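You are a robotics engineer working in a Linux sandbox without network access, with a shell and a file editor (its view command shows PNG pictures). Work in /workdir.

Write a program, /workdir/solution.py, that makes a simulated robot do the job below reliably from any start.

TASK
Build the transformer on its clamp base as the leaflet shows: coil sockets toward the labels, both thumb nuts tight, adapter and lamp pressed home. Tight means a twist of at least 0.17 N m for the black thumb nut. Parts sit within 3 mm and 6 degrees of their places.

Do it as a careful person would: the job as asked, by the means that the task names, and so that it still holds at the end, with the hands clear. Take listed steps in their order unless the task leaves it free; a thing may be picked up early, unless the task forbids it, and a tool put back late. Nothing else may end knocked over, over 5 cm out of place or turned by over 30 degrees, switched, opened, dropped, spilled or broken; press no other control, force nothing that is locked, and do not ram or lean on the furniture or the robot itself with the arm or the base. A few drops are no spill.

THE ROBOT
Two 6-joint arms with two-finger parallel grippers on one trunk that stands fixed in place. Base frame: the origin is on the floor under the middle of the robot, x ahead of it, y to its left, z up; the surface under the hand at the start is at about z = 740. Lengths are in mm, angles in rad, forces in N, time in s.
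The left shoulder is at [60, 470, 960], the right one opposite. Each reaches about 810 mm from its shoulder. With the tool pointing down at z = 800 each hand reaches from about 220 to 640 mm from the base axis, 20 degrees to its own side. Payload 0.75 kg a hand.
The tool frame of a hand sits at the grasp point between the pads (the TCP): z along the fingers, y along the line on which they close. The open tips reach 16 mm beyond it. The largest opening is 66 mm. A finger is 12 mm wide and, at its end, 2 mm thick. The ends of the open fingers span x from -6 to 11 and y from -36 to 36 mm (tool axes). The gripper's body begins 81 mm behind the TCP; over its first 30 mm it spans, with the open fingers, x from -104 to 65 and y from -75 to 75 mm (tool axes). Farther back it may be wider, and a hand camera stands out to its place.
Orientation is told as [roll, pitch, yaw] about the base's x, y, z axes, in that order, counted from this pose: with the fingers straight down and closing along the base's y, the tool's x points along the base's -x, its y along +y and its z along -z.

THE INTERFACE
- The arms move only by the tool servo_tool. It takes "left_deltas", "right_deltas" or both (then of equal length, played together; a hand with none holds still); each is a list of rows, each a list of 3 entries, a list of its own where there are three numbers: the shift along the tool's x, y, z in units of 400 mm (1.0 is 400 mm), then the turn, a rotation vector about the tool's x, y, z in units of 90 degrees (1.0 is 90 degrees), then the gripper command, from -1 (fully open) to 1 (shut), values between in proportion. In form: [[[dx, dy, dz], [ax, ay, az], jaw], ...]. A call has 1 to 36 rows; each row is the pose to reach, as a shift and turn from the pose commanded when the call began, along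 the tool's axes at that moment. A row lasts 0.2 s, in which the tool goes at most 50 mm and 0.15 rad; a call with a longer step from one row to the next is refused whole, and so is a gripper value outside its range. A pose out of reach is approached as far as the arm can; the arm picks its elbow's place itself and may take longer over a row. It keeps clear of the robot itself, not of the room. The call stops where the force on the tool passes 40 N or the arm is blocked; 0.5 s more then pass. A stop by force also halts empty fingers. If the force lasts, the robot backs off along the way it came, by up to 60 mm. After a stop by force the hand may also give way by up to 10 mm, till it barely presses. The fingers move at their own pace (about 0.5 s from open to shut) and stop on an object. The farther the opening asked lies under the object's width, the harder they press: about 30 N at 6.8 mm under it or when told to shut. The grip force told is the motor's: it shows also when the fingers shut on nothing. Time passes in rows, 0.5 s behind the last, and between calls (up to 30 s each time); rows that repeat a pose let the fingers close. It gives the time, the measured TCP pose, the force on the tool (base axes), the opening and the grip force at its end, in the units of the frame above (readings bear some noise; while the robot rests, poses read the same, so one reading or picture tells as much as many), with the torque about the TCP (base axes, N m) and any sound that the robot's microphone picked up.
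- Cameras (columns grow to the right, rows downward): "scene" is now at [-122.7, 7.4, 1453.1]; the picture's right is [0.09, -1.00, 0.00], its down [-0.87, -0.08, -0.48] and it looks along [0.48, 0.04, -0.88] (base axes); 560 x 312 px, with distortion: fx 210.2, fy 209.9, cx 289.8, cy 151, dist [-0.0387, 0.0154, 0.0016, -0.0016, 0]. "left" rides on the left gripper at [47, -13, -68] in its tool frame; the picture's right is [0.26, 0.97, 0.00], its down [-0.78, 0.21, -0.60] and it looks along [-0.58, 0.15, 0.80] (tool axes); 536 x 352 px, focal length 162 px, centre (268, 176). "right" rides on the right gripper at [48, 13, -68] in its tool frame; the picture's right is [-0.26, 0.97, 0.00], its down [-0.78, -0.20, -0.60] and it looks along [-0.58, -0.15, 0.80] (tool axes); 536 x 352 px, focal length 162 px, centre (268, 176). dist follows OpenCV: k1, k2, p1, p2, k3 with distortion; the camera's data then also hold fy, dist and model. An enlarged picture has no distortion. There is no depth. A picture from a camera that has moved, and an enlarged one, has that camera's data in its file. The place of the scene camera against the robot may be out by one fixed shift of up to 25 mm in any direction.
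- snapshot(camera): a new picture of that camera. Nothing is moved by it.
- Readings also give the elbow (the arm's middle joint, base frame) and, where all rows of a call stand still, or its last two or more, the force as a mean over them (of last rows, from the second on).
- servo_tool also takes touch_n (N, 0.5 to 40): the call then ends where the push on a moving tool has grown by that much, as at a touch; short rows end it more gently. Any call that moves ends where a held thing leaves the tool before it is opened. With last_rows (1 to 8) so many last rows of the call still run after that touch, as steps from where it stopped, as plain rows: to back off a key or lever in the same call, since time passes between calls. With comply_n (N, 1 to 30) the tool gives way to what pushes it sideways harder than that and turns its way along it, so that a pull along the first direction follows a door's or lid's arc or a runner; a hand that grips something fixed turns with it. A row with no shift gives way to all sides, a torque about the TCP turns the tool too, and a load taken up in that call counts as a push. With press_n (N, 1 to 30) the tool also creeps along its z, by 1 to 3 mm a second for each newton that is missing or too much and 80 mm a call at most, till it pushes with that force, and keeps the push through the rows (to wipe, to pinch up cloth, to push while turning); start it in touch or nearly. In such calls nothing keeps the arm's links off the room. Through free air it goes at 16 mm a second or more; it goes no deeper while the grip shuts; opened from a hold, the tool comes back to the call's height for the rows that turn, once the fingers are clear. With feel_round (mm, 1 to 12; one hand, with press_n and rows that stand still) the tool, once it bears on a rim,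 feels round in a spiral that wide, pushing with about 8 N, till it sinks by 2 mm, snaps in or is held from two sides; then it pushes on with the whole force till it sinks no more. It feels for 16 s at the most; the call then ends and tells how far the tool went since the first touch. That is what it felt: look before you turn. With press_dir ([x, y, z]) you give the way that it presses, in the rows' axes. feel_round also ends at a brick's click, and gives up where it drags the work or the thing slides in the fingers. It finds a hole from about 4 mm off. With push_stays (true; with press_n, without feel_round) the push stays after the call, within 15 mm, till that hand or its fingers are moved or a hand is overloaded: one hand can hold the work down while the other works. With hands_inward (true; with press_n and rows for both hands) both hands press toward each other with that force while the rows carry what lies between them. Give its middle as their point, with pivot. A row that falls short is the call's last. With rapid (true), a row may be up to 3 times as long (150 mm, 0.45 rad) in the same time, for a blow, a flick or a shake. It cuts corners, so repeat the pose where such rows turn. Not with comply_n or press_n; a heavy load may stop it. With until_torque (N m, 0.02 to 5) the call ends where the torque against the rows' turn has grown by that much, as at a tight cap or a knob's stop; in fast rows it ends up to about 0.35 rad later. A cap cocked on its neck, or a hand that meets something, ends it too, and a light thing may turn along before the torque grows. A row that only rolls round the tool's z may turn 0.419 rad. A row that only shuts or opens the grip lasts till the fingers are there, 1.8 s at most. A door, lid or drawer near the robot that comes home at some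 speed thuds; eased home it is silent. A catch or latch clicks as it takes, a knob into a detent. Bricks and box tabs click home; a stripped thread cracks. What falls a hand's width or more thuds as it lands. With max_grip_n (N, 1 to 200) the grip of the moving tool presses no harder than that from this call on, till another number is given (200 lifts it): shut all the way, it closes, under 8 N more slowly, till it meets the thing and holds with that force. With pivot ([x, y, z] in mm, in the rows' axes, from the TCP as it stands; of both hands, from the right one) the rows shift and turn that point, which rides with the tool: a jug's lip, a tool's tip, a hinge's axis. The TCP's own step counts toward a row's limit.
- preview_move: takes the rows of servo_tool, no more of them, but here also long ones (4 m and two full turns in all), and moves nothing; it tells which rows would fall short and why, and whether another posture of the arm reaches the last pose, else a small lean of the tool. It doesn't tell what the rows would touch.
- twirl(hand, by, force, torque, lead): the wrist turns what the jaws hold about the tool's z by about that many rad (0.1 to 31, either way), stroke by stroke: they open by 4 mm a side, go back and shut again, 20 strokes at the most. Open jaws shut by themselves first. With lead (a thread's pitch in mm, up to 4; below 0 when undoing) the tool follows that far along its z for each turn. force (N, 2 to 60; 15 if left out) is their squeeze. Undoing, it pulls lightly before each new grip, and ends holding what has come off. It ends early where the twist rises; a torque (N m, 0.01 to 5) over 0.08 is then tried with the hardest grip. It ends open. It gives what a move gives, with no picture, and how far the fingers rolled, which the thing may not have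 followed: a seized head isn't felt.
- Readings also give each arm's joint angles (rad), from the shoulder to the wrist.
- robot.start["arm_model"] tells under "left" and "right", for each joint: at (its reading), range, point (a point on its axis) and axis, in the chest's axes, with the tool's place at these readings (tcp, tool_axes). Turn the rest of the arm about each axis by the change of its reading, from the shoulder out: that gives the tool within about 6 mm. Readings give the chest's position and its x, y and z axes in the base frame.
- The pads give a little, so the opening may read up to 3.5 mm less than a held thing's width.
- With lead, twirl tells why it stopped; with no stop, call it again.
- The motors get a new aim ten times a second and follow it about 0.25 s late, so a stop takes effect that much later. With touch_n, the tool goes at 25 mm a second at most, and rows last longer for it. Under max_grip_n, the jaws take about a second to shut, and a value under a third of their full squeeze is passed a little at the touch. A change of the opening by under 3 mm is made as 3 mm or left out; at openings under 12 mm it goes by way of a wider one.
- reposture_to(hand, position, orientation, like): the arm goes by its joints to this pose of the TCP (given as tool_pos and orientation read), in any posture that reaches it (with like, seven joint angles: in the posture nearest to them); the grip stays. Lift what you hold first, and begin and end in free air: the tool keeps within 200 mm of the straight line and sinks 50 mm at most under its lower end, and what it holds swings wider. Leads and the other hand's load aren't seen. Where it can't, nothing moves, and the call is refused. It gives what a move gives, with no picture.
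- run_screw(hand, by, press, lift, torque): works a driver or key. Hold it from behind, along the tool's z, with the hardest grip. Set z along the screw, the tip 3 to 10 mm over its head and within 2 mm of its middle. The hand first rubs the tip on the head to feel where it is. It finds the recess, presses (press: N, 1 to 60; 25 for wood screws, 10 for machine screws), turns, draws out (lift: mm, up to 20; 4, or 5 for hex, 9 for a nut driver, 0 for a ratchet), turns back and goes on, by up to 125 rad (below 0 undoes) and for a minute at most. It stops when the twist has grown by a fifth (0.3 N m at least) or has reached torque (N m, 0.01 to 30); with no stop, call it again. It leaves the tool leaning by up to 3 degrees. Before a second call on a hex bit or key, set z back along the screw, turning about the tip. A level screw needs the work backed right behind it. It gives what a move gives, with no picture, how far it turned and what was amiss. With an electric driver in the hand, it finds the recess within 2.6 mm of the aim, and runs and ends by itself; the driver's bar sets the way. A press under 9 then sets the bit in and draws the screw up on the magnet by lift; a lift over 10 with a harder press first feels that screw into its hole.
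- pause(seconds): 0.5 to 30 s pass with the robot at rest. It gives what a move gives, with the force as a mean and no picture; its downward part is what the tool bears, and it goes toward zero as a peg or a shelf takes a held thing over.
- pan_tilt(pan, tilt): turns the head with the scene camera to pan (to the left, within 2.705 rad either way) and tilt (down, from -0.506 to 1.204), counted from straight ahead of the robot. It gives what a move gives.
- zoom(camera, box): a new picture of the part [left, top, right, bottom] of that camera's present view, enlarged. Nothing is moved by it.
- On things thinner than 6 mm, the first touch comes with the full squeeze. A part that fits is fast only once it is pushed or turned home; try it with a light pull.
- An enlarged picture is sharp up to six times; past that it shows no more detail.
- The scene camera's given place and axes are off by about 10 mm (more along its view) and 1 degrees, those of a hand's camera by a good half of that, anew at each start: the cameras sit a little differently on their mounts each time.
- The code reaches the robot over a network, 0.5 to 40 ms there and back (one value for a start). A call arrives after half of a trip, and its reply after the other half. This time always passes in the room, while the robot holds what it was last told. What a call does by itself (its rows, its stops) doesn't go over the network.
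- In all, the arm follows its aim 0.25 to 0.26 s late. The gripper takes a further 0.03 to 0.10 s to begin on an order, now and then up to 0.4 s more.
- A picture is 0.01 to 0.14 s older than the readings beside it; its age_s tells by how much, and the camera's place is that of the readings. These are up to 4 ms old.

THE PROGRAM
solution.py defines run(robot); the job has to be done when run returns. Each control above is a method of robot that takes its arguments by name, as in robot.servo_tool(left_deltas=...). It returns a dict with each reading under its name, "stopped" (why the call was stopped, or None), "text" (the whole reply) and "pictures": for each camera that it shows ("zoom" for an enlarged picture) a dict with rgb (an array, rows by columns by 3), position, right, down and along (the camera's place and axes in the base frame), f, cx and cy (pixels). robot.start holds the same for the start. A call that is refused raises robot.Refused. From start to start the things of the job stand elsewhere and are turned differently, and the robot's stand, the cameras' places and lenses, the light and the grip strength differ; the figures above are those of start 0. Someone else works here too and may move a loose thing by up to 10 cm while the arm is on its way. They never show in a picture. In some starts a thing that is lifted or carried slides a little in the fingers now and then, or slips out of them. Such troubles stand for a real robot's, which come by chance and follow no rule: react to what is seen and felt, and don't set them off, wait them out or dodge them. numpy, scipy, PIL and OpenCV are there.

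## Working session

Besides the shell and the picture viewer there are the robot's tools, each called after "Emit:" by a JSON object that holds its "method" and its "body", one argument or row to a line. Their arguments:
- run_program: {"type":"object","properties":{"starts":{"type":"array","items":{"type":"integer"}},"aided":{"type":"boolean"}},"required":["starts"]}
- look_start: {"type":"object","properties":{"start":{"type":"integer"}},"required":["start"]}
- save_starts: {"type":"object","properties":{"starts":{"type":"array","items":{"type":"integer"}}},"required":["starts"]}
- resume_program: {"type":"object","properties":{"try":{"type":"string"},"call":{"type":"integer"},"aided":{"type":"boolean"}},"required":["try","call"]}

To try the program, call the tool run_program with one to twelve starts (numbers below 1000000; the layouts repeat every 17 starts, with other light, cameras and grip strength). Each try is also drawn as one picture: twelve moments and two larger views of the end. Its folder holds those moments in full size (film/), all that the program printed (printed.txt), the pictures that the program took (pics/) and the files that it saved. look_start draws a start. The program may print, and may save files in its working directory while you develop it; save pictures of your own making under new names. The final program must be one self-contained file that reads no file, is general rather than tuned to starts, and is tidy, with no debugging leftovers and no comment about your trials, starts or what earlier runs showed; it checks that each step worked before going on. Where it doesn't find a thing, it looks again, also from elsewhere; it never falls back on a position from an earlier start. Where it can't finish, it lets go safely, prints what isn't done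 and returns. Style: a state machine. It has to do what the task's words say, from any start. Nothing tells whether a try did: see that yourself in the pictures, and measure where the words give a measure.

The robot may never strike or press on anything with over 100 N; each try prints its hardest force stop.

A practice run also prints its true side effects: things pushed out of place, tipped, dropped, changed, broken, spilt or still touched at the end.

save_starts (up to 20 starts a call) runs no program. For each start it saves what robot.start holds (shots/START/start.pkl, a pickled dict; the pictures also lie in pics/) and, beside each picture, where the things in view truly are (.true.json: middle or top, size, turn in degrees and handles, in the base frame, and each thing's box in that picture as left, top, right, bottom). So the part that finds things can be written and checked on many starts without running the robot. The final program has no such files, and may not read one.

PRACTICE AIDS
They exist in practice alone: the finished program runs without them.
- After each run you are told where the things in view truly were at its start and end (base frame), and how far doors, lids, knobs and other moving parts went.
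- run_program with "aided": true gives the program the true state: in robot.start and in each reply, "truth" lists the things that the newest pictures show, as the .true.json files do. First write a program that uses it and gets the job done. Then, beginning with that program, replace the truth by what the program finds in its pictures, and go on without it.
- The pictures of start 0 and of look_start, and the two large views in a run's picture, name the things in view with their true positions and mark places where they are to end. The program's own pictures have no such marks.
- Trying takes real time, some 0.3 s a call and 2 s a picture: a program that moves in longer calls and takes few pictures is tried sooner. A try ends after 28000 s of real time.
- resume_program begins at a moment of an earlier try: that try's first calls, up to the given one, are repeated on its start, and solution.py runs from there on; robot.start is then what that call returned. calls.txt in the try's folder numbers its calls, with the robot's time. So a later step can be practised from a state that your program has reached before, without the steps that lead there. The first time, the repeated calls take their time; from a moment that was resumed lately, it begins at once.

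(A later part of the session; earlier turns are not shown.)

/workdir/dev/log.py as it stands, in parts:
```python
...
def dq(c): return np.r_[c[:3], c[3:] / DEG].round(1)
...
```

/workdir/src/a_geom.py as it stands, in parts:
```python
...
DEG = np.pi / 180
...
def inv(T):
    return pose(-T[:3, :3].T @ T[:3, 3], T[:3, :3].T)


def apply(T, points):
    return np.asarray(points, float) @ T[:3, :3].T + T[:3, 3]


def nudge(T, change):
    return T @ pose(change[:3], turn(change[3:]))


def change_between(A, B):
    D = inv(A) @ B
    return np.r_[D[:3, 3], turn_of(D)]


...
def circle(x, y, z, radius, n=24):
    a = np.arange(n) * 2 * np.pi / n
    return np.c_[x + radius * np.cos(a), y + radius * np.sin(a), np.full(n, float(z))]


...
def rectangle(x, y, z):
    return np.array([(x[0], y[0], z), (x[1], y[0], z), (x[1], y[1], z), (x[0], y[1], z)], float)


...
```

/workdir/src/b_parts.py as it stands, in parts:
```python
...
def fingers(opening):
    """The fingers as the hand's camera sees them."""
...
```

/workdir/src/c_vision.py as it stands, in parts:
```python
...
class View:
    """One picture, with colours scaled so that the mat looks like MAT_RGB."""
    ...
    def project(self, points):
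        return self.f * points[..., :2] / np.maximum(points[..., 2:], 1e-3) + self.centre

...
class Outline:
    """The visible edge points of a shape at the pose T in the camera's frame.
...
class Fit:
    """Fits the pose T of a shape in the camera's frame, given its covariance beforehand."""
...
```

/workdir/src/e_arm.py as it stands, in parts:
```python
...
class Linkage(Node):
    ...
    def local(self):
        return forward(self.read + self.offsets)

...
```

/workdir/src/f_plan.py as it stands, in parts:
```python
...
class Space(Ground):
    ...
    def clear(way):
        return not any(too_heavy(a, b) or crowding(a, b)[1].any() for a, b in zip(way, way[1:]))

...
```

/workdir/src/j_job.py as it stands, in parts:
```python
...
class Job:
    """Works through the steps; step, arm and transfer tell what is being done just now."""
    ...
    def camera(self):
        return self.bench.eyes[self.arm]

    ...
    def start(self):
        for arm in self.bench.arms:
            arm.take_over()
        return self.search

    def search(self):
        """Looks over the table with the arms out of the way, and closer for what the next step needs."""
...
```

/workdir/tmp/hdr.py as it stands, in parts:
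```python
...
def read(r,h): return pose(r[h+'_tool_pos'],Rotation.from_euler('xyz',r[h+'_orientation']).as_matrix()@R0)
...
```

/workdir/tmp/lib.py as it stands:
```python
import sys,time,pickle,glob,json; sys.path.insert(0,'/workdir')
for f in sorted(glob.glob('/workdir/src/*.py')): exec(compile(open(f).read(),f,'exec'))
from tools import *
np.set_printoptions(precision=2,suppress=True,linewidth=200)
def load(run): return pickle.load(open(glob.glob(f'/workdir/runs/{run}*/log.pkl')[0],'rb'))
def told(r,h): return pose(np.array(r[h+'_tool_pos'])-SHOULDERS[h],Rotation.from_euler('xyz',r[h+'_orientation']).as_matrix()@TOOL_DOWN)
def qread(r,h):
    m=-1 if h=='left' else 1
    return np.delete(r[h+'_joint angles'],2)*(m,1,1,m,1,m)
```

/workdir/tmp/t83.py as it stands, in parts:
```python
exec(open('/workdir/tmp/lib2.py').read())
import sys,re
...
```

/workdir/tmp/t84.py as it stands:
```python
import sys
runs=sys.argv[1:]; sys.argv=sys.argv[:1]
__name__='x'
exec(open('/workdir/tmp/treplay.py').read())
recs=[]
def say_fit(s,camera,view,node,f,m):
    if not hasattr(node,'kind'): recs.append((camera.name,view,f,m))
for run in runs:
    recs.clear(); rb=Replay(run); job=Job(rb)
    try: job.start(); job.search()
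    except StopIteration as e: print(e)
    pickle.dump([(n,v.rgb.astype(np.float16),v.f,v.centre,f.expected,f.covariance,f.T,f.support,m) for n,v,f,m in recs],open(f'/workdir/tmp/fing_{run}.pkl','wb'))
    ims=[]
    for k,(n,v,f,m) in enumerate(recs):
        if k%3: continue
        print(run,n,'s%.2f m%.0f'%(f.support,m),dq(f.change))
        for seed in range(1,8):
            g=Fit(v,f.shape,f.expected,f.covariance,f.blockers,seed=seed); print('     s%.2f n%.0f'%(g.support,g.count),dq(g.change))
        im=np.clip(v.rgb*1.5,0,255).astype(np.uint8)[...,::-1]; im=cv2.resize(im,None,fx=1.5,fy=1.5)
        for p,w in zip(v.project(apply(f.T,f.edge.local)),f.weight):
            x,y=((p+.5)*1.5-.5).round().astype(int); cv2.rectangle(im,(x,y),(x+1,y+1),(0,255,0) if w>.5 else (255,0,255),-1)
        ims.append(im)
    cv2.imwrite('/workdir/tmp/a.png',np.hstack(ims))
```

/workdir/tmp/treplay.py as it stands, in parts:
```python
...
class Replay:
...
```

```bash
cd /workdir; grep -n "def fingers" -B3 -A32 src/b_parts.py; sed -n 1,140p src/e_arm.py; cat src/g_eyes.py
```

```text
153-
154-
155-@functools.lru_cache(32)
156:def fingers(opening):
157-    """The fingers as the hand's camera sees them."""
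158-    solids = []
159-    for side in SIDES:
160-        tip, slim, wide, root = (finger_section(z, side, opening) for z in (16.4, -20, -48, -78))
161-        knuckle = [(3 + 26 * np.cos(a), side * (opening / 2 + y), -54 + 26 * np.sin(a))
162-                   for a in np.arange(12) * 30 * DEG for y in (7, 30)]
163-        solids += [Solid(np.vstack([tip, slim]), "finger"), Solid(np.vstack([slim, wide])),
164-                   Solid(np.vstack([root, knuckle]))]
165-    return Shape(solids, step=0.8)
166-
167-
168-HAND_BODY = Shape([box((-17, 31), (-76, 76), (-101, -77)), box((-41, 35), (-35, 35), (-220, -101)),
169-                   box((-116, -41), (-21, 21), (-141, -99)), box((31, 64), (-26, 26), (-101, -66))])
170-LIMB = Shape([box((-35, 35), (-35, 35), (-30, 330))])
171-
172-
173-def box_skin(x, y, z, step=12.5):
174-    """Points on the faces of a box, but for the face toward the wrist."""
175-    ticks = [np.linspace(a, b, int(np.ceil((b - a) / step)) + 1) for a, b in (x, y, z)]
176-    grid = np.array(list(itertools.product(*ticks)))
177-    return grid[np.isin(grid[:, 0], x) | np.isin(grid[:, 1], y) | (grid[:, 2] == z[1])]
178-
179-
180-@functools.lru_cache(64)
181-def hand_skin(side, opening):
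182-    """Points on the hand, and the room in mm that each must keep."""
183-    parts = []
184-    for z in (16.4, 13, 9, 4, -2, -8, -15, -22, -30, -39, -48, -58, -68):
185-        for finger in SIDES:
186-            ring = finger_section(z, finger, opening)
187-            if z < 0:
188-                ring = np.vstack([ring, (ring + np.roll(ring, 1, 0))[1:] / 2])


# ---------------------------------------------------------------------------
# Kinematics, for whole arrays of postures at once
# ---------------------------------------------------------------------------

SHOULDERS = {"left": np.array([60.0, 470.0, 960.0]), "right": np.array([60.0, -470.0, 960.0])}
UPPER_ARM, ELBOW_SET, FOREARM, HAND_LENGTH = np.hypot(60, 300), np.arctan2(60, 300), 300.0, 199.7
TOOL_IN_WRIST, TOOL_DOWN = rot_y(90 * DEG), rot_y(np.pi)
LOWEST = np.array([-2.0, -1.5, 0.42, -2.9, 0.22, -2.95])
HIGHEST = np.array([2.0, 1.19, 2.95, 2.9, 2.0, 2.95])


def spin(axis, angles):
    i, j = (axis + 1) % 3, (axis + 2) % 3
    R = np.zeros(np.shape(angles) + (3, 3))
    R[..., axis, axis] = 1
    R[..., i, i] = R[..., j, j] = np.cos(angles)
    R[..., j, i] = np.sin(angles)
    R[..., i, j] = -R[..., j, i]
    return R


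def chain(q):
    """Tool pose, elbow, wrist and joint axes, from the shoulder."""
    q = np.moveaxis(np.asarray(q, float), -1, 0)
    waist = spin(2, q[0])
    elbow = waist @ spin(1, q[1]) @ np.array([60.0, 0, 300])
    forearm = waist @ spin(1, q[1] + q[2] - 90 * DEG)
    wrist = elbow + FOREARM * forearm[..., 0]
    pitched = forearm @ spin(0, q[3]) @ spin(1, q[4])
    T = np.zeros(q.shape[1:] + (4, 4))
    T[..., :3, :3] = pitched @ spin(0, q[5]) @ TOOL_IN_WRIST
    T[..., :3, 3], T[..., 3, 3] = wrist + HAND_LENGTH * pitched[..., 0], 1
    axes = [waist[..., 2], waist[..., 1], waist[..., 1], forearm[..., 0], pitched[..., 1], pitched[..., 0]]
    return T, elbow, wrist, np.stack(axes, -2)


def forward(q):
    return chain(q)[0]


def jacobian(q):
    """Change of the tool's pose, along its own axes, per change of each joint."""
    T, elbow, wrist, axes = chain(q)
    levers = T[:3, 3] - np.array([np.zeros(3), np.zeros(3), elbow, wrist, wrist, wrist])
    return np.hstack([np.cross(axes, levers) @ T[:3, :3], axes @ T[:3, :3]]).T


def inverse(T):
    """Joint angles with the elbow up and the wrist bent forward; a stretched arm if out of reach."""
    wrist = T[..., :3, 3] - HAND_LENGTH * T[..., :3, 2]
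    out, up = np.hypot(wrist[..., 0], wrist[..., 1]), wrist[..., 2]
    cosine = (out ** 2 + up ** 2 - UPPER_ARM ** 2 - FOREARM ** 2) / (2 * UPPER_ARM * FOREARM)
    bend = np.arccos(np.clip(cosine, -1, 0.99))
    waist = np.arctan2(wrist[..., 1], wrist[..., 0])
    lift = np.arctan2(out, up) - np.arctan2(FOREARM * np.sin(bend), UPPER_ARM + FOREARM * np.cos(bend))
    M = np.swapaxes(spin(2, waist) @ spin(1, lift + bend - 90 * DEG), -1, -2) @ T[..., :3, :3] @ TOOL_IN_WRIST.T
    return np.stack([waist, lift - ELBOW_SET, bend + ELBOW_SET, np.arctan2(M[..., 1, 0], -M[..., 2, 0]),
                     np.arccos(np.clip(M[..., 0, 0], -1, 1)), np.arctan2(M[..., 0, 1], M[..., 0, 2])], -1)


def strain(q, leeway=0.0):
    """A cost that rises toward the limits of the joints and is infinite near them."""
    spare = np.minimum(q - LOWEST, HIGHEST - q) - (0, 0.03, 0.1, 0.1, 0.08, 0.1)
    cost = (ramp(spare, 0.35, 0) ** 2).sum(-1) + 3 * ramp(spare[..., 1], 0, -0.04) + 0.04 * q[..., 3] ** 2
    return np.where((spare > -np.maximum(leeway, (0, 0.04, 0, 0, 0, 0))).all(-1), cost, np.inf)


def burden(q, weight):
    """The torque in N m that the arm's own weight and a load put on the shoulder."""
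    T, elbow, wrist, axes = chain(q)
    moment = 8.6 * elbow + 11.8 * wrist + (6.2 + weight) * T[..., :3, 3]
    return (np.cross(UP, moment) * axes[..., 1, :]).sum(-1) / 1000


def with_shoulder_at(angle, q):
    """A posture that puts the tool where q does, and tilts it as little as the shoulder's angle allows."""
    T, others, weights = forward(q), [0, 2, 3, 4, 5], np.array([1, 1, 1, 40, 40, 40])
    held = q + (angle - q[1]) * np.array([0, 1, -1.5, 0, 0.5, 0])
    for _ in range(5):
        J = jacobian(held)[:, others] * weights[:, None]
        held[others] += np.linalg.lstsq(J, change_between(forward(held), T) * weights, rcond=None)[0]
        held[others] = np.clip(held, np.minimum(LOWEST, q), np.maximum(HIGHEST, q))[others]
    return held


def blend(A, B, part):
    return nudge(A, part * change_between(A, B))


# ---------------------------------------------------------------------------
# Driving an arm
# ---------------------------------------------------------------------------

class Setback(Exception):
    """A step has not worked; the job may go on after a fresh look."""


class Linkage(Node):
    """The joints: their readings, and the offsets by which the true angles differ."""

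    def __init__(self, belief, root, read):
        self.belief, self.parent, self.read, self.offsets = belief, root, read, np.zeros(6)
        self.slot = belief.add(self, np.diag([0.008, 0.008, 0.008, 0.025, 0.025, 0.045]) ** 2)

    @property
    def local(self):
        return forward(self.read + self.offsets)

    def slope(self):
        return adjoint(self.place) @ jacobian(self.read + self.offsets)

    def shift(self, change):
        self.offsets = self.offsets + change


class Drive:
    """How far the aim must lead each soft joint: its sag, plus its friction in the way it moves.

    A Kalman filter learns the rest: a drift of the tool's pose that changes as the aim moves on,
    and for each joint an offset and more or less friction."""

    STIFFNESS = np.array([100.0, 265, 227, 50, 100, 20])  # N m / rad
    SAG = np.array([0, 26, 9.5, 38, 17.6, 0]) / 1000  # rad, with the hand 500 mm out from the joint
    FRICTION = np.array([2.3, 2.9, 2.8, 2.3, 2.9, 2.6]) / 1000
    LOAD_FRICTION = np.array([0, 17.3, 5.6, 0, 0, 0]) / 1000
    SCATTER = np.diag(np.repeat([0.7, 0.002, 0.001, 0.0007], [3, 3, 6, 6]) ** 2)
    MEMORY = np.repeat([30.0, 1000, 1e5], 6)  # mm

    def __init__(self):
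        self.learned, self.covariance = np.zeros(18), self.SCATTER.copy()

    def slope(self, q, way):
        to_tool = np.kron(np.eye(2), forward(q)[:3, :3].T)
        return np.c_[np.linalg.solve(jacobian(q), to_tool), np.eye(6), np.diag(way)]

    def lead(self, q, way, push, weight):
        """push is the force that the tool is to exert and weight what it carries, in N."""
        T, elbow, wrist, axes = chain(q)


# ---------------------------------------------------------------------------
# Cameras
# ---------------------------------------------------------------------------

class Camera:
    """One camera; its node tells where it is believed to be."""

    MAX_ZOOM, MAX_PIXELS_PER_MM = 6.0, 4.5

    def __init__(self, robot, name, node):
        picture = robot.start["pictures"][name]
        self.robot, self.name, self.node, self.f = robot, name, node, picture["f"]
        self.size = np.array(picture["rgb"].shape[1::-1], float)
        self.matrix = np.array([(self.f, 0, picture["cx"]), (0, self.f, picture["cy"]), (0, 0, 1)], float)
        self.distortion = np.array(picture.get("dist", np.zeros(5)), float)
        self.gain = np.ones(3)
        self.balance(picture["rgb"])

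    def balance(self, rgb):
        """Sets the colour gains from the green mat in a picture."""
        colours = cv2.blur(rgb, (3, 3)).reshape(-1, 3)
        r, g, b = colours.T.astype(float)
        mat = (g > 1.15 * r) & (g > 1.15 * b) & (g > 45)
        if mat.sum() > 1000:
            self.gain = MAT_RGB / np.median(colours[mat], 0)

    def pixels(self, points):
        seen = apply(inv(self.node.place), points)
        seen[:, 2] = np.maximum(seen[:, 2], 0.3 * np.abs(seen[:, :2]).max(1))
        return cv2.projectPoints(seen, np.zeros(3), np.zeros(3), self.matrix, self.distortion)[0][:, 0]

    def enlarge(self, middle, zoom):
        half = self.size / zoom / 2
        middle = np.clip(middle, half, self.size - half)
        area = np.r_[middle - half, middle + half].clip(0, np.tile(self.size, 2))
        return self.robot.zoom(camera=self.name, box=area.tolist())["pictures"]["zoom"]

    def look_at(self, points, margin=6):
        """The most enlarged view that holds the points."""
        pixels = self.pixels(points).clip(0, self.size)
        closest = self.MAX_PIXELS_PER_MM * norm(points.mean(0) - self.node.place[:3, 3]) / self.f
        zoom = np.clip(min(*self.size / (np.ptp(pixels, axis=0) + 2 * margin), closest), 1, self.MAX_ZOOM)
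        return View(self.enlarge((pixels.min(0) + pixels.max(0)) / 2, zoom), self.gain)

    def panorama(self, points, f):
        """One view of the points with focal length f, put together from several pictures."""
        pixels, zoom = self.pixels(points).clip(0, self.size), min(f / self.f, self.MAX_ZOOM)
        tile = self.size / zoom
        low, high = pixels.min(0) + tile / 2, pixels.max(0) - tile / 2
        counts = np.ceil(np.maximum(high - low, 0) / (0.92 * tile)).astype(int) + 1
        tiles = [self.enlarge(middle, zoom) for middle in itertools.product(*map(np.linspace, low, high, counts))]
        corners = np.array([((0, 0), self.size) - np.array([t["cx"], t["cy"]]) for t in tiles])
        corners *= f / np.array([t["f"] for t in tiles])[:, None, None]
        centre = -corners.min((0, 1))
        size = np.ceil(corners.max((0, 1)) + centre).astype(int)
        rgb = np.zeros((size[1], size[0], 3), np.uint8)
        for t in tiles:
            scale = f / t["f"]
            shift = centre - 0.5 - scale * (np.array([t["cx"], t["cy"]]) - 0.5)
            cv2.warpAffine(t["rgb"], np.c_[scale * np.eye(2), shift], tuple(size), rgb,
                           cv2.INTER_LINEAR, cv2.BORDER_TRANSPARENT)
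        return View(dict(tiles[0], rgb=rgb, f=f, cx=centre[0], cy=centre[1]), self.gain)
```

```bash
cd /workdir; grep -n "fit " runs/060_start150/trace.txt | head -70 | cut -c1-170
```

```text
4:[15 10s]    fit s board ok n414 s0.66 v1.00 m1 [-0.5 -0.1  1.5 -0.   0.  -0. ]
6:[15 10s]    fit s leaflet ok n125 s0.84 v1.00 m1 [-3.9 -0.2  3.1  0.1  0.2  0. ]
8:[15 10s]    fit s base ok n855 s0.74 v1.00 m0 [-0.2  0.   0.3 -0.  -0.1  0. ]
10:[15 10s]    fit s red coil ok n200 s0.69 v1.00 m0 [ 0.8 -0.3 -0.8  0.   0.  -0. ]
12:[15 10s]    fit s blue coil ok n263 s0.66 v1.00 m0 [ 0.9 -0.4 -1.1  0.  -0.1  0. ]
14:[15 10s]    fit s bar ok n357 s0.79 v1.00 m1 [ 0.6  0.1 -0.7  0.  -0.5  0. ]
16:[15 10s]    fit s core ok n271 s0.68 v1.00 m0 [-0.4 -0.1  0.7 -0.   0.  -0. ]
18:[15 10s]    fit s yoke ok n110 s0.72 v1.00 m0 [ 0.6  0.1 -0.6 -0.  -0.  -0. ]
20:[15 10s]    fit s lamp ok n118 s0.65 v1.00 m1 [ 2.2 -1.6 -4.  -0.2 -0.1 -0. ]
22:[15 10s]    fit s adapter ok n95 s0.67 v1.00 m0 [ 1.5 -0.8 -1.8 -0.  -0.2 -0. ]
24:[15 10s]    fit s thumb nut ok n70 s0.78 v1.00 m0 [ 0.4 -0.2 -0.6  0.  -0.  -0.4]
26:[15 10s]    fit s thumb nut ok n69 s0.79 v1.00 m0 [-0.2  0.1  0.3 -0.  -0.   0.4]
27:[18 34s]    fit r fingers ok n130 s0.55 v1.00 m6 [-1.8 -2.7 -1.4 -0.7  1.2  0.7]
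28:[18 34s]    fit r base ok n296 s0.61 v0.98 m5 [-20.5   7.5  -3.4   1.5   0.1  -0.4]
29:[18 34s]    fit r board ok n180 s0.75 v0.60 m2 [ 1.1 -0.2 -0.6 -0.2  0.4  0. ]
30:[19 34s]    fit r base ok n1032 s0.73 v0.98 m4 [-1.2  0.1  1.2  0.5  0.4  0.1]
31:[22 37s]    fit r fingers ok n133 s0.55 v1.00 m1 [ 0.  -0.   0.1 -0.3  0.1  0.3]
32:[22 37s]    fit r base ok n299 s0.62 v1.00 m14 [-4.1  6.2  3.9  1.2  0.7 -0.1]
33:[22 37s]    fit r board ok n111 s0.76 v0.67 m2 [-0.4 -0.7  1.3  0.4  0.1 -0.2]
34:[23 37s]    fit r base ok n754 s0.69 v1.00 m7 [-1.  -0.5  1.7  0.3  0.4 -0.1]
35:[26 42s]    fit r fingers ok n130 s0.54 v1.00 m4 [-0.  -0.2  0.1  0.3  0.4  0.3]
36:[26 42s]    fit r base ok n289 s0.58 v0.83 m8 [ 4.1 -2.4  2.6 -0.6 -0.5  0. ]
37:[26 42s]    fit r board ok n197 s0.76 v0.58 m2 [ 1.3 -0.4 -1.7 -0.3  0.1  0. ]
38:[27 42s]    fit r base ok n896 s0.70 v0.86 m1 [ 0.  -0.4  0.  -0.3 -0.1 -0.1]
39:[31 50s]    fit l fingers ok n146 s0.44 v1.00 m27 [-7.6 -1.2 -0.7  2.4  2.2 -0.3]
40:[31 50s]    fit l base ok n287 s0.59 v1.00 m7 [ -6.7 -15.9  10.4  -1.5  -1.   -4. ]
41:[31 50s]    fit l board ok n136 s0.75 v0.47 m6 [ 2.6 -1.3 -3.  -0.6 -0.7 -0.3]
42:[32 50s]    fit l base ok n1070 s0.73 v1.00 m8 [-0.3 -0.2  1.  -0.8 -0.5 -0.3]
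43:[35 54s]    fit l fingers ok n142 s0.47 v1.00 m5 [-0.1 -0.  -0.2  0.8 -0.4  0.1]
44:[35 54s]    fit l base JUMP n284 s0.62 v1.00 m104 [-10.8 -10.1  -1.   -3.6   2.2   0. ]
45:[35 54s]    fit l board ok n92 s0.69 v0.59 m6 [-0.6  0.6  0.4  0.9  0.1 -0.2]
46:[36 54s]    fit l base ok n780 s0.76 v1.00 m21 [-1.1  2.1  3.4  0.8  1.1  0.3]
47:[39 58s]    fit l fingers ok n146 s0.49 v1.00 m4 [-0.  -0.  -0.   0.4  0.6  0.1]
48:[39 58s]    fit l base ok n326 s0.60 v0.94 m18 [ 3.3  6.4  1.   0.7 -0.8  0.3]
49:[39 58s]    fit l board ok n195 s0.72 v0.61 m10 [ 3.2  0.9 -3.2  0.2 -0.6 -0.1]
50:[40 58s]    fit l base ok n952 s0.69 v0.94 m6 [ 0.6  0.5 -0.6  0.1 -0.7 -0.1]
55:[43 63s]    fit l core ok n286 s0.78 v1.00 m24 [ 7.8  6.2 -3.9  1.  -3.8  1.1]
59:[47 73s]    fit l core JUMP n390 s0.75 v1.00 m40 [-11.4  -2.    1.8   1.6   6.2  -0.8]
63:[51 84s]    fit l core ok n257 s0.80 v1.00 m2 [ 7.6  1.8 -3.1 -0.7 -3.8  0.4]
67:[55 94s]    fit l core JUMP n345 s0.74 v1.00 m43 [-12.1  -2.9   1.6   1.4   6.7  -0.9]
71:[59 105s]    fit l core ok n246 s0.79 v1.00 m3 [ 6.5  1.9 -3.2 -0.6 -3.4  0.5]
75:[63 115s]    fit l core JUMP n353 s0.71 v1.00 m44 [-12.3  -3.1   1.7   1.4   6.6  -1. ]
79:[67 125s]    fit l core ok n242 s0.80 v1.00 m2 [ 6.3  1.7 -3.  -0.7 -3.3  0.5]
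83:[71 136s]    fit l core JUMP n349 s0.73 v1.00 m44 [-12.   -3.4   2.1   1.3   6.5  -1.1]
87:[75 146s]    fit l core ok n244 s0.79 v1.00 m2 [ 6.   1.5 -3.  -0.6 -3.3  0.5]
91:[79 156s]    fit l core JUMP n348 s0.74 v1.00 m44 [-12.1  -2.7   1.4   1.4   6.6  -1. ]
95:[83 167s]    fit l core ok n245 s0.79 v1.00 m2 [ 6.1  1.5 -2.4 -0.7 -3.3  0.6]
99:[87 177s]    fit l core JUMP n335 s0.68 v1.00 m43 [-11.7  -2.6   2.1   1.4   6.3  -0.9]
103:[91 187s]    fit l core ok n245 s0.79 v1.00 m2 [ 6.2  1.2 -2.8 -0.6 -3.3  0.4]
107:[95 198s]    fit l core JUMP n329 s0.67 v1.00 m41 [-11.4  -2.7   1.7   1.3   6.2  -0.7]
111:[99 208s]    fit l core ok n245 s0.79 v1.00 m2 [ 5.8  1.3 -2.6 -0.7 -3.1  0.4]
115:[103 218s]    fit l core JUMP n302 s0.54 v1.00 m41 [-11.6  -2.8   2.2   1.3   6.1  -0.6]
117:[109 218s]    fit l core ok n342 s0.74 v1.00 m0 [-0.1  0.  -0.1  0.   0.  -0. ]
121:[113 232s]    fit l core ok n248 s0.79 v1.00 m5 [ 5.9  0.9 -2.3 -0.8 -3.4  0.6]
125:[117 242s]    fit l core JUMP n341 s0.70 v1.00 m41 [-10.8  -2.2   2.4   1.4   6.1  -0.8]
129:[121 252s]    fit l core ok n246 s0.79 v1.00 m1 [ 6.1  1.4 -2.3 -0.7 -3.2  0.4]
133:[125 263s]    fit l core JUMP n339 s0.73 v1.00 m40 [-10.8  -2.4   2.3   1.3   6.1  -0.8]
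137:[129 273s]    fit l core ok n246 s0.79 v1.00 m1 [ 5.3  1.4 -2.3 -0.6 -3.1  0.3]
141:[133 284s]    fit l core JUMP n339 s0.72 v1.00 m42 [-11.1  -2.3   2.2   1.4   6.3  -0.8]
145:[137 294s]    fit l core ok n256 s0.80 v1.00 m1 [ 5.1  1.1 -2.1 -0.6 -3.2  0.3]
149:[141 304s]    fit l core JUMP n330 s0.68 v1.00 m39 [-10.7  -2.5   2.    1.2   6.   -0.7]
153:[145 315s]    fit l core ok n252 s0.79 v1.00 m1 [ 5.7  1.2 -1.8 -0.7 -3.   0.4]
157:[149 325s]    fit l core JUMP n343 s0.73 v1.00 m39 [-10.4  -2.7   2.3   1.2   6.   -0.8]
161:[153 335s]    fit l core ok n237 s0.79 v1.00 m1 [ 5.3  1.6 -2.7 -0.6 -3.   0.4]
165:[157 346s]    fit l core JUMP n344 s0.74 v1.00 m42 [-10.8  -2.5   2.6   1.3   6.1  -0.7]
169:[161 356s]    fit l core ok n242 s0.79 v1.00 m1 [ 5.6  1.3 -2.6 -0.6 -3.   0.4]
173:[165 367s]    fit l core JUMP n337 s0.73 v1.00 m40 [-10.7  -2.5   2.1   1.3   6.   -0.7]
177:[169 377s]    fit l core ok n241 s0.79 v1.00 m1 [ 5.7  0.8 -2.1 -0.7 -3.1  0.4]
181:[173 387s]    fit l core JUMP n340 s0.74 v1.00 m39 [-11.   -1.9   1.6   1.3   6.   -0.8]
185:[177 398s]    fit l core ok n241 s0.79 v1.00 m1 [ 5.5  1.1 -1.7 -0.6 -3.   0.4]
```

```bash
cd /workdir; cat tmp/lib2.py | head -40; rm -f tmp/a.png; OMP_NUM_THREADS=1 python tmp/t84.py 060_start150 2>&1 | tail -18; sed -n 140,152p src/b_parts.py; sed -n 140,250p src/e_arm.py
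```

```text
import os
exec(open('/workdir/tmp/lib.py').read())
say=lambda *a:None
def rundir(run): return glob.glob(f'/workdir/runs/{run}*')[0]
def picture(run,call):
    d=rundir(run); log=load(run); z=[i for i,l in enumerate(log) if l[0]=='zoom']
    files=sorted(glob.glob(d+'/pics/*_zoom.png'),key=lambda f:int(os.path.basename(f).split('_')[0]))
    files=files[len(files)-len(z):]
    p=dict(log[call][2]['pictures']['zoom']); p['rgb']=cv2.imread(files[z.index(call)])[...,::-1]; return p
def fitcase(run,name):
    c=pickle.load(open(f'{rundir(run)}/fits/{name}.pkl','rb')); v=View(picture(run,c['call']),c['gain'])
    bl=[(globals()[n].shape if isinstance(n,str) and isinstance(globals()[n],Kind) else globals()[n] if isinstance(n,str) else fingers(round(n)),T,m) for n,T,m in c['blockers']]
    return c,v,bl
def dq(c): return np.r_[c[:3], c[3:] / DEG].round(1)
def pq(T): return np.r_[T[:3, 3], turn_of(T) / DEG].round(1)
def draw(view,fits,k=1.5):
    im = np.clip(view.rgb, 0, 255).astype(np.uint8)[..., ::-1]
    im = cv2.resize(cv2.LUT(im, (255 * (np.arange(256) / 255) ** .7).astype(np.uint8)), None, fx=k, fy=k, interpolation=cv2.INTER_CUBIC)
    for f in fits:
        if not hasattr(f, 'edge'): continue
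        for p, w in zip(view.project(apply(f.T, f.edge.local)), f.weight):
            x, y = ((p + .5) * k - .5).round().astype(int)
            cv2.rectangle(im, (x, y), (x + 1, y + 1), (0, 255, 0) if w > .5 else (255, 0, 255), -1)
    return im
def ck(run,call=None):
    fs=sorted(glob.glob(rundir(run)+'/ck_*')); f=fs[-1] if call is None else [f for f in fs if int(os.path.basename(f).split('_')[1])<=call][-1]
    class U(pickle.Unpickler):
        def persistent_load(self, i): return None if i in('robot','none') else globals()[i[2:]]
    return U(open(f,'rb')).load()
060_start150 right s0.55 m6 [ 3.  -1.2  1.4 -0.1  1.4 -0.7]
     s0.54 n138 [ 3.  -1.2  1.2 -0.2  1.4 -0.9]
     s0.52 n132 [ 3.  -1.2  1.4 -0.1  1.4 -0.7]
     s0.53 n131 [ 3.  -1.1  1.6 -0.1  1.5 -0.5]
     s0.52 n132 [ 3.  -1.2  1.4 -0.1  1.5 -0.7]
     s0.53 n134 [ 3.  -1.2  1.4 -0.1  1.5 -0.7]
     s0.53 n132 [ 3.  -1.2  1.4 -0.1  1.5 -0.7]
     s0.52 n133 [ 3.  -1.2  1.4 -0.1  1.5 -0.7]
060_start150 left s0.44 m27 [ 5.6 -5.4  0.7 -0.7  3.2  0.3]
     s0.49 n150 [ 5.5 -5.5  1.1 -0.8  3.2  0.3]
     s0.51 n152 [ 5.4 -5.5  1.4 -0.8  3.2  0.2]
     s0.52 n154 [ 5.4 -5.5  1.3 -0.8  3.2  0.2]
     s0.44 n145 [ 5.8 -5.2  0.1 -0.7  3.1  0.4]
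     s0.52 n151 [ 5.4 -5.6  1.4 -0.8  3.2  0.2]
     s0.51 n154 [ 5.4 -5.5  1.3 -0.8  3.2  0.2]
     s0.52 n154 [ 5.4 -5.6  1.4 -0.9  3.2  0.2]
# The hand, in tool axes
# ---------------------------------------------------------------------------

FULL_OPENING = 66.0
FINGERTIP = np.array([3.2, 0.0, 16.4])
# Cross-sections of a finger: z, half width inside, half width outside, inner y, outer y.
FINGER_SECTIONS = np.array([(16.4, 4.95, 4.95, 0.33, 1.65), (-48, 27.9, 18.4, 6.4, 29.4), (-78, 26, 24, 6.4, 30)])


def finger_section(z, side, opening):
    inner, outer, near, far = (np.interp(-z, -FINGER_SECTIONS[:, 0], column) for column in FINGER_SECTIONS.T[1:])
    return np.array([(FINGERTIP[0] + x, side * (opening / 2 + y), z)
                     for x, y in ((-inner, near), (inner, near), (outer, far), (-outer, far))])
        T, elbow, wrist, axes = chain(q)
        joints = np.array([np.zeros(3), np.zeros(3), elbow, wrist, wrist, wrist])
        lever = (np.cross((wrist + T[:3, 3]) / 2 - joints, UP) * axes).sum(1) / 500
        bend = jacobian(q)[:3].T @ ((push + weight * UP) @ T[:3, :3]) / 1000 / self.STIFFNESS
        friction = self.FRICTION + self.LOAD_FRICTION * np.abs(lever) * (1 + weight / 25)
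        return self.SAG * lever + bend + way * friction + self.slope(q, way) @ self.learned

    def forget(self, distance):
        kept = np.exp(-distance / self.MEMORY)
        self.learned *= kept
        self.covariance = self.covariance * np.outer(kept, kept) + self.SCATTER * (1 - kept ** 2)

    def learn(self, q, way, moved, shortfall):
        """Returns the part of the joints' shortfall that is real, not rounding of the encoders."""
        H = self.slope(q, way) * moved[:, None]
        cross = self.covariance @ H.T
        gain = cross @ np.linalg.inv(H @ cross + 0.001 ** 2 * np.eye(6))
        self.learned += gain @ shortfall
        self.covariance -= gain @ cross.T
        return H @ gain @ shortfall


class Arm:
    """One arm. Its aim is what the servo is told, and its goal the joint readings which that is meant to give."""

    CAMERAS = {
        "left": pose((47.4, -12.5, -68), Rotation.from_euler("ZX", (75.16, -36.63), degrees=True).as_matrix()),
        "right": pose((47.3, 12.5, -67.8), Rotation.from_euler("ZX", (104.84, -36.62), degrees=True).as_matrix())}
    SLACK = spread(0.7, 0.2)
    ROUNDING = 0.0014  # of the joint readings

    def __init__(self, robot, side, belief):
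        self.robot, self.side = robot, side
        self.root = Node(belief, None, pose(SHOULDERS[side]), spread((2, 2, 3), 0.15))
        self.joints = Linkage(belief, self.root, self.reading(robot.start))
        self.tool = Node(belief, self.joints, np.eye(4), self.SLACK)
        self.camera = Node(belief, self.tool, self.CAMERAS[side], spread((4, 4, 9), 0.6))
        self.drive, self.push, self.way = Drive(), np.zeros(3), np.zeros(6)
        self.aim = self.goal = self.joints.read
        self.jaw, self.load, self.reply, self.synced = FULL_OPENING, None, robot.start, False
        self.strength = 14.6  # N m: under a greater burden the shoulder holds, but cannot rise
        self.grudges = []  # poses of the tool at which something has failed
        self.sounds = ""

    @property
    def place(self):
        return self.tool.place

    @property
    def opening(self):
        return self.reply[self.side + "_gripper_width"]

    @property
    def posture(self):
        return self.joints.read + self.joints.offsets

    @property
    def weight(self):
        return self.load.kind.weight if self.load else 0

    @property
    def twist(self):
        """The torque against a clockwise roll."""
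        return -self.place[:3, 2] @ self.reply[self.side + "_wrist_torque"]

    def reading(self, reply):
        """The joint readings, refined by the finer reading of the tool's pose."""
        mirror = -1 if self.side == "left" else 1
        q = np.delete(reply[self.side + "_joint angles"], 2) * (mirror, 1, 1, mirror, 1, mirror)
        told = pose(reply[self.side + "_tool_pos"] - SHOULDERS[self.side],
                    Rotation.from_euler("xyz", reply[self.side + "_orientation"]).as_matrix() @ TOOL_DOWN)
        weights = np.array([0.004] * 3 + [1.0] * 3)
        J, miss = jacobian(q) * weights[:, None], change_between(forward(q), told) * weights
        return q + np.linalg.solve(J.T @ J + np.eye(6), J.T @ miss)

    def take_over(self):
        """Sets the servo's aim to a known pose near the present one, as rows count from it."""
        aim = self.aim_for(self.joints.read, np.zeros(6))
        T = forward(aim)
        try:
            self.reply = self.robot.reposture_to(
                hand=self.side, position=(T[:3, 3] + SHOULDERS[self.side]).tolist(),
                orientation=Rotation.from_matrix(T[:3, :3] @ TOOL_DOWN).as_euler("xyz").tolist(),
                like=list(self.reply[self.side + "_joint angles"]))
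        except self.robot.Refused:
            return
        self.aim, self.way, self.goal, self.synced = aim, np.zeros(6), self.joints.read, True
        self.check_stop()
        self.note(self.reading(self.reply))

    def check_stop(self):
        """After a stop the servo aims at the pose in which the arm rests; at the end of its reach, near that."""
        stopped = self.reply["stopped"]
        if stopped or "out of reach" in self.reply["text"]:
            self.goal, self.synced = self.reading(self.reply), False
            self.aim = self.goal if stopped else self.aim_for(self.goal, self.way)
            self.note(self.goal)
            raise Setback(f"the {self.side} arm was stopped: {stopped or 'out of reach'}")

    def posture_for(self, T):
        return inverse(inv(self.root.place) @ T @ inv(self.tool.local))

    def overloaded(self, q):
        return burden(q, self.weight) > self.strength

    def within_strength(self, last, q):
        """The posture q, or the next best one if the shoulder cannot rise to it from the posture last."""
        return with_shoulder_at(last[1], q) if q[1] < last[1] and self.overloaded(last) else q

    def place_at(self, q):
        return self.root.place @ forward(q) @ self.tool.local
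```

View /workdir/tmp/a.png

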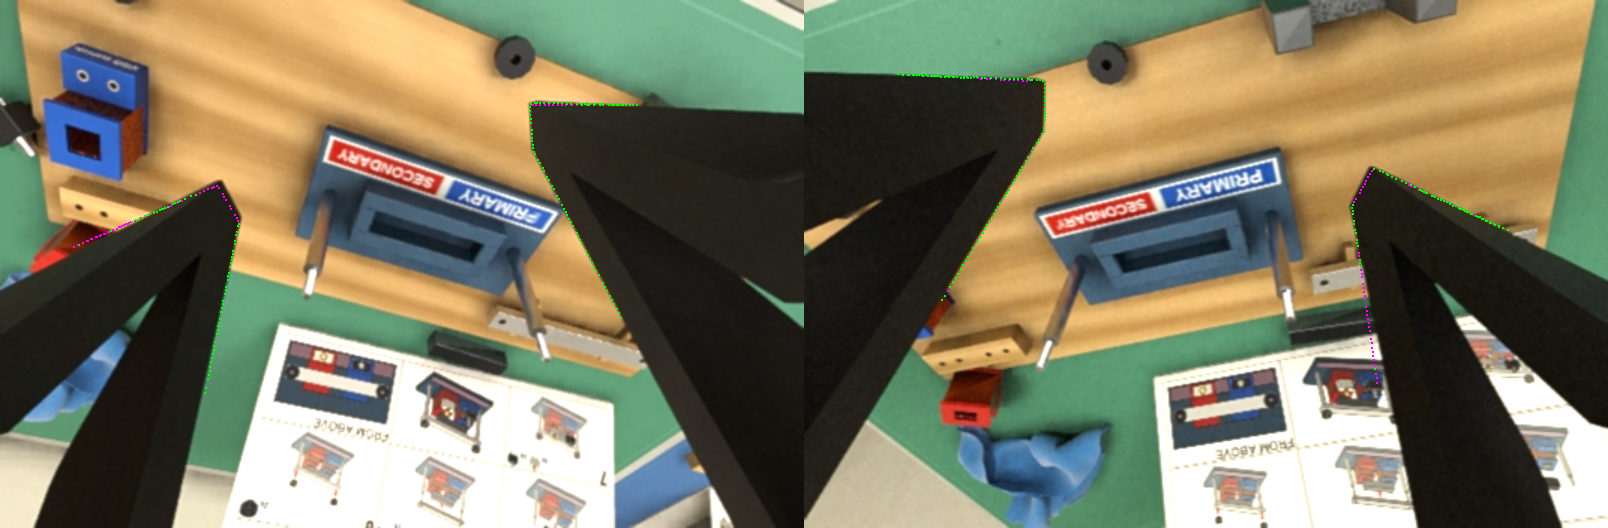

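```bash
cd /workdir; cat > tmp/t85.py <<'EOF'
import sys
runs=sys.argv[1:]; sys.argv=sys.argv[:1]
__name__='x'
exec(open('/workdir/tmp/treplay.py').read())
recs=[]
def say_fit(s,camera,view,node,f,m):
    if not hasattr(node,'kind'): recs.append((camera.name,view,f,m))
for run in runs:
    recs.clear(); rb=Replay(run); job=Job(rb)
    try: job.start(); job.search()
    except StopIteration as e: print(e)
    ims=[]
    for k,(n,v,f,m) in enumerate(recs):
        if k%3: continue
        print(run,n,'s%.2f m%.0f'%(f.support,m),dq(f.change), 'f',v.f)
        best=[]
        for seed in range(0,24):
            g=Fit(v,f.shape,f.expected,f.covariance*4,f.blockers,seed=seed)
            g2=Fit(v,f.shape,g.T,f.covariance*4*0.1,f.blockers,seed=seed)
            best+= [g,g2]
        best.sort(key=lambda g:-g.count)
        for g in best[:4]: print('     s%.2f n%.0f'%(g.support,g.count),dq(change_between(f.expected,g.T)),'cam',dq(change_between(inv(f.expected),inv(g.T))))
        f=best[0]
        im=np.clip(v.rgb*1.5,0,255).astype(np.uint8)[...,::-1]; im=cv2.resize(im,None,fx=1.5,fy=1.5)
        for p,w in zip(v.project(apply(f.T,f.edge.local)),f.weight):
            x,y=((p+.5)*1.5-.5).round().astype(int); cv2.rectangle(im,(x,y),(x+1,y+1),(0,255,0) if w>.5 else (255,0,255),-1)
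        ims.append(im)
    cv2.imwrite('/workdir/tmp/a.png',np.hstack(ims))
EOF
rm -f tmp/a.png; OMP_NUM_THREADS=1 python tmp/t85.py 060_start150
```

```text
060_start150 right s0.55 m6 [ 3.  -1.2  1.4 -0.1  1.4 -0.7] f 296.8
     s0.52 n148 [ 3.1 -1.2  1.3  0.2  2.4 -0.8] cam [ 1.7 -0.3  0.4 -2.2  0.2  1.1]
     s0.54 n147 [ 3.1 -1.2  1.3  0.1  2.2 -0.8] cam [ 1.8 -0.1  0.4 -2.1  0.1  1. ]
     s0.52 n147 [ 3.1 -1.2  1.3  0.3  2.4 -0.7] cam [ 1.5 -0.3  0.4 -2.3  0.3  1.1]
     s0.55 n147 [ 3.1 -1.2  1.4  0.2  2.4 -0.8] cam [ 1.7 -0.2  0.4 -2.2  0.2  1.1]
060_start150 left s0.44 m27 [ 5.6 -5.4  0.7 -0.7  3.2  0.3] f 297.8
     s0.53 n163 [ 5.4 -5.7  1.6 -1.1  3.6  0. ] cam [ 6.5  1.7  2.6 -3.1 -1.6 -1.2]
     s0.53 n163 [ 5.4 -5.7  1.6 -1.2  3.6  0. ] cam [ 6.5  1.7  2.6 -3.1 -1.6 -1.2]
     s0.53 n163 [ 5.4 -5.7  1.6 -1.3  3.6 -0.1] cam [ 6.8  1.8  2.6 -3.1 -1.8 -1.2]
     s0.51 n163 [ 5.4 -5.6  1.4 -1.2  3.5  0. ] cam [ 6.4  1.8  2.7 -3.1 -1.6 -1.2]
```

View /workdir/tmp/a.png

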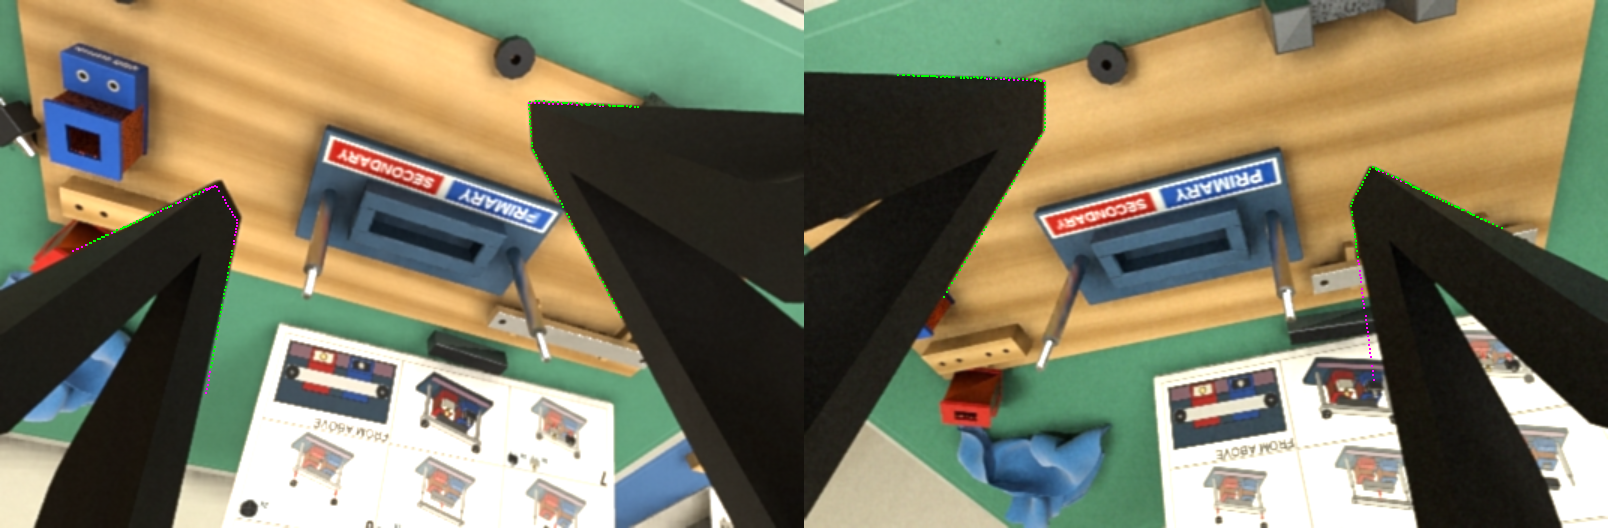

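```bash
cd /workdir; cat > tmp/t86.py <<'EOF'
import sys
runs=sys.argv[1:]; sys.argv=sys.argv[:1]
__name__='x'
exec(open('/workdir/tmp/lib2.py').read())
from scipy.optimize import least_squares
from scipy import ndimage as ni
for run in runs:
  recs=pickle.load(open(f'/workdir/tmp/fing_{run}.pkl','rb'))
  ims=[]
  for k,(n,rgb,f,c,E,C,T,s,m) in enumerate(recs):
    if k%3: continue
    rgb=rgb.astype(np.float32); mask=rgb.max(2)<70
    mask=ni.binary_opening(mask,iterations=2)
    lab,_=ni.label(mask); keep=[l for l in range(1,lab.max()+1) if (lab==l).sum()>3000]; mask=np.isin(lab,keep)
    sd=(ni.distance_transform_edt(~mask)-ni.distance_transform_edt(mask)).astype(np.float32); sd-=0.5*np.sign(sd)
    class V: pass
    v=View(dict(f=f,cx=c[0]+.5,cy=c[1]+.5,rgb=rgb,right=[1,0,0],down=[0,1,0],along=[0,0,1],position=[0,0,0]))
    e=Outline(v,fingers(66.0),T); L=e.local[e.rim]
    def proj(p):
        P=L+np.c_[0*L[:,0],np.sign(L[:,1])*p[6]/2,0*L[:,0]]
        S=apply(inv(nudge(inv(E),np.r_[p[:3],p[3:6]*DEG])),P); return f*(1+p[7]/100)*S[:,:2]/S[:,2:]+c
    for name,so,sf in (('pose',1e-3,1e-3),('+open',5,1e-3),('+f',1e-3,10)):
        sg=np.array([8,8,18,3,3,3,so,sf])
        def res(p):
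            px=proj(p); return np.r_[ni.map_coordinates(sd,px.T[::-1],order=1,mode='nearest'),p/sg]
        c0=change_between(inv(E),inv(T)); out=[]
        rng=np.random.default_rng(0)
        for t in range(30):
            p0=np.r_[c0[:3],c0[3:]/DEG,0,0]*(t%2)+rng.standard_normal(8)*sg*0.4*(t>1)
            r=least_squares(res,p0,loss='soft_l1',x_scale=sg); out.append((r.cost,r.x))
        out.sort(key=lambda o:o[0]); p=out[0][1]
        print(run,n,name,'cost %.0f'%out[0][0],p.round(1),'med',np.median(np.abs(res(p)[:-8])).round(2))
        im=np.clip(rgb*1.5,0,255).astype(np.uint8)[...,::-1].copy()
        for x,y in proj(p).round().astype(int): cv2.circle(im,(x,y),0,(0,255,0),-1)
        ims.append(im)
  cv2.imwrite('/workdir/tmp/a.png',np.vstack([np.hstack(ims[:3]),np.hstack(ims[3:])]))
EOF
rm -f tmp/a.png; OMP_NUM_THREADS=1 python tmp/t86.py 060_start150
```

```text
060_start150 right pose cost 68 [ 1.   1.4 -0.2 -1.2  0.3  0.3 -0.  -0. ] med 0.43
060_start150 right +open cost 44 [ 3.1  2.1 -8.2 -1.9 -0.7  0.4  5.2  0. ] med 0.51
060_start150 right +f cost 68 [ 1.1 -0.6  4.3 -2.6  0.4  0.6  0.  -5. ] med 0.5
060_start150 left pose cost 89 [ 4.2  1.6  3.1 -3.  -0.3 -1.   0.  -0. ] med 0.5
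060_start150 left +open cost 69 [ 3.   2.4 -0.7 -2.9  0.3 -0.9  2.8 -0. ] med 0.57
060_start150 left +f cost 90 [ 4.5  1.4  3.2 -3.1 -0.6 -1.1  0.   0.2] med 0.47
```

View /workdir/tmp/a.png

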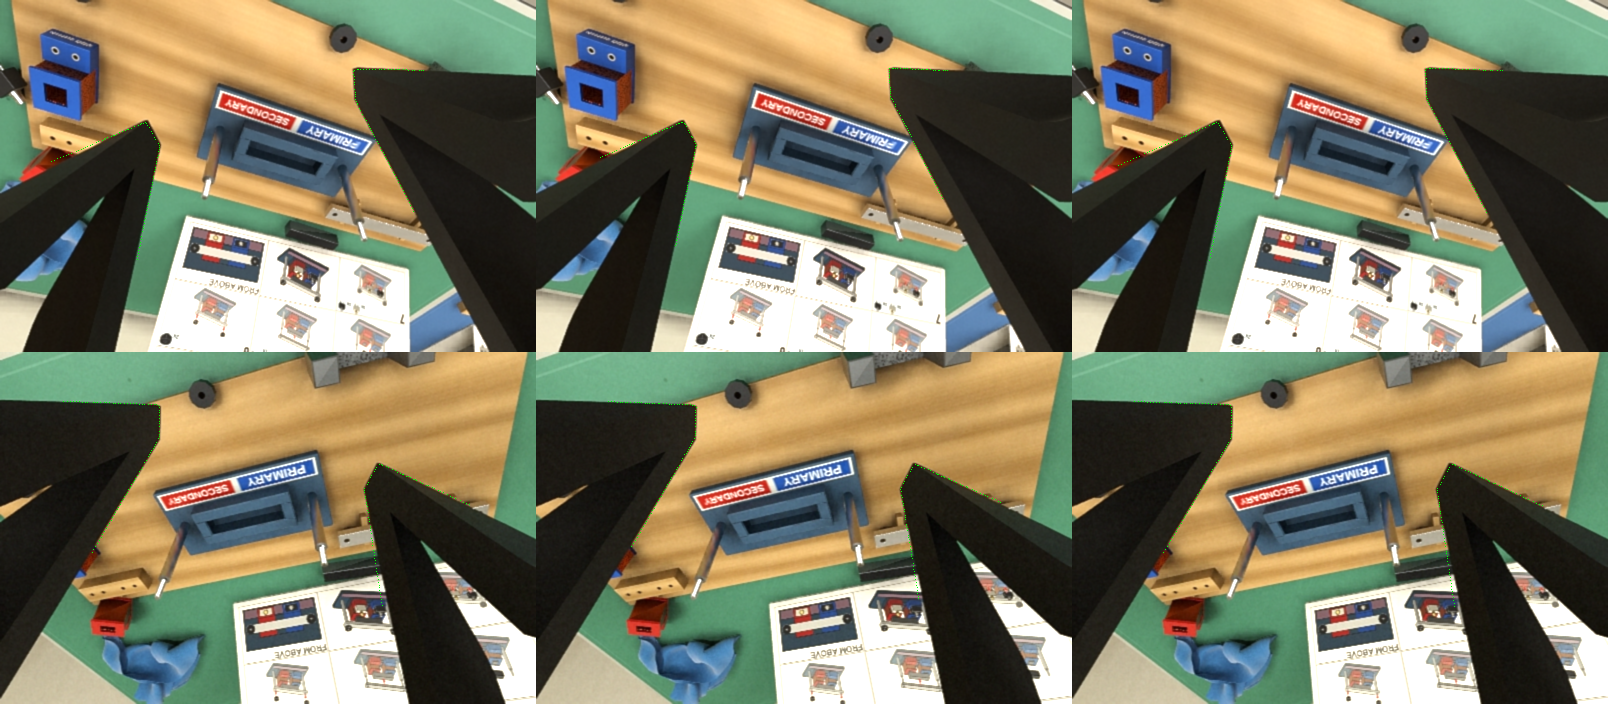

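```bash
cd /workdir; python - <<'EOF'
s=open('tmp/t86.py').read()
s=s.replace("rgb=rgb.astype(np.float32); mask","rgb=np.max([r[1] for r in recs[k:k+3]],0).astype(np.float32); print([(r[2],r[3]) for r in recs[k:k+3]]); mask")
open('tmp/t86.py','w').write(s)
EOF
rm -f tmp/a.png; OMP_NUM_THREADS=1 python tmp/t86.py 060_start150
```

```text
[(296.8, array([255.6, 164. ])), (296.8, array([263.9, 175. ])), (297.1, array([264.1, 174.8]))]
060_start150 right pose cost 95 [ 3.6 -3.4  6.3 -1.  -1.5  1.5 -0.  -0. ] med 0.58
060_start150 right +open cost 89 [ 5.6 -2.5  0.  -1.2 -2.5  1.3  4.3  0. ] med 0.49
060_start150 right +f cost 99 [ 4.2 -1.3 -0.9  0.3 -1.9  1.4 -0.   8.5] med 0.54
[(297.8, array([279.4, 164.1])), (277.8, array([301.2, 187.7])), (278.0, array([301.4, 187.7]))]
060_start150 left pose cost 161 [ 2.9 -3.5 16.5  0.7 -0.3 -0.2 -0.   0. ] med 0.98
060_start150 left +open cost 125 [ 4.9 -1.5 -2.2 -0.7 -1.2 -0.2 13.8 -0. ] med 0.52
060_start150 left +f cost 160 [ 5.  -0.5  5.9  2.5 -1.4 -0.1 -0.  14.7] med 0.77
```

```bash
cd /workdir; python - <<'EOF'
s=open('tmp/t86.py').read()
s=s.replace("rgb=np.max([r[1] for r in recs[k:k+3]],0).astype(np.float32); print([(r[2],r[3]) for r in recs[k:k+3]]); mask","rgb=np.max([cv2.warpAffine(r[1].astype(np.float32),np.c_[f/r[2]*np.eye(2),c-f/r[2]*r[3]],(536,352)) for r in recs[k:k+3]],0); mask")
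open('tmp/t86.py','w').write(s)
EOF
rm -f tmp/a.png; OMP_NUM_THREADS=1 python tmp/t86.py 060_start150
```

```text
060_start150 right pose cost 68 [ 2.2 -0.2  0.9 -1.9 -0.2  0.9  0.  -0. ] med 0.48
060_start150 right +open cost 47 [  4.7   1.  -13.4  -3.1  -1.3   0.6   8.9   0. ] med 0.58
060_start150 right +f cost 69 [ 2.3  0.1  0.2 -1.8 -0.3  0.9  0.   0.6] med 0.48
060_start150 left pose cost 79 [ 3.6  0.8  4.9 -3.  -0.2 -1.1 -0.  -0. ] med 0.45
060_start150 left +open cost 39 [ 3.7  3.5 -6.8 -3.  -0.  -0.9  7.4  0. ] med 0.45
060_start150 left +f cost 80 [ 3.7  1.2  4.  -2.8 -0.3 -1.2  0.   1. ] med 0.51
```

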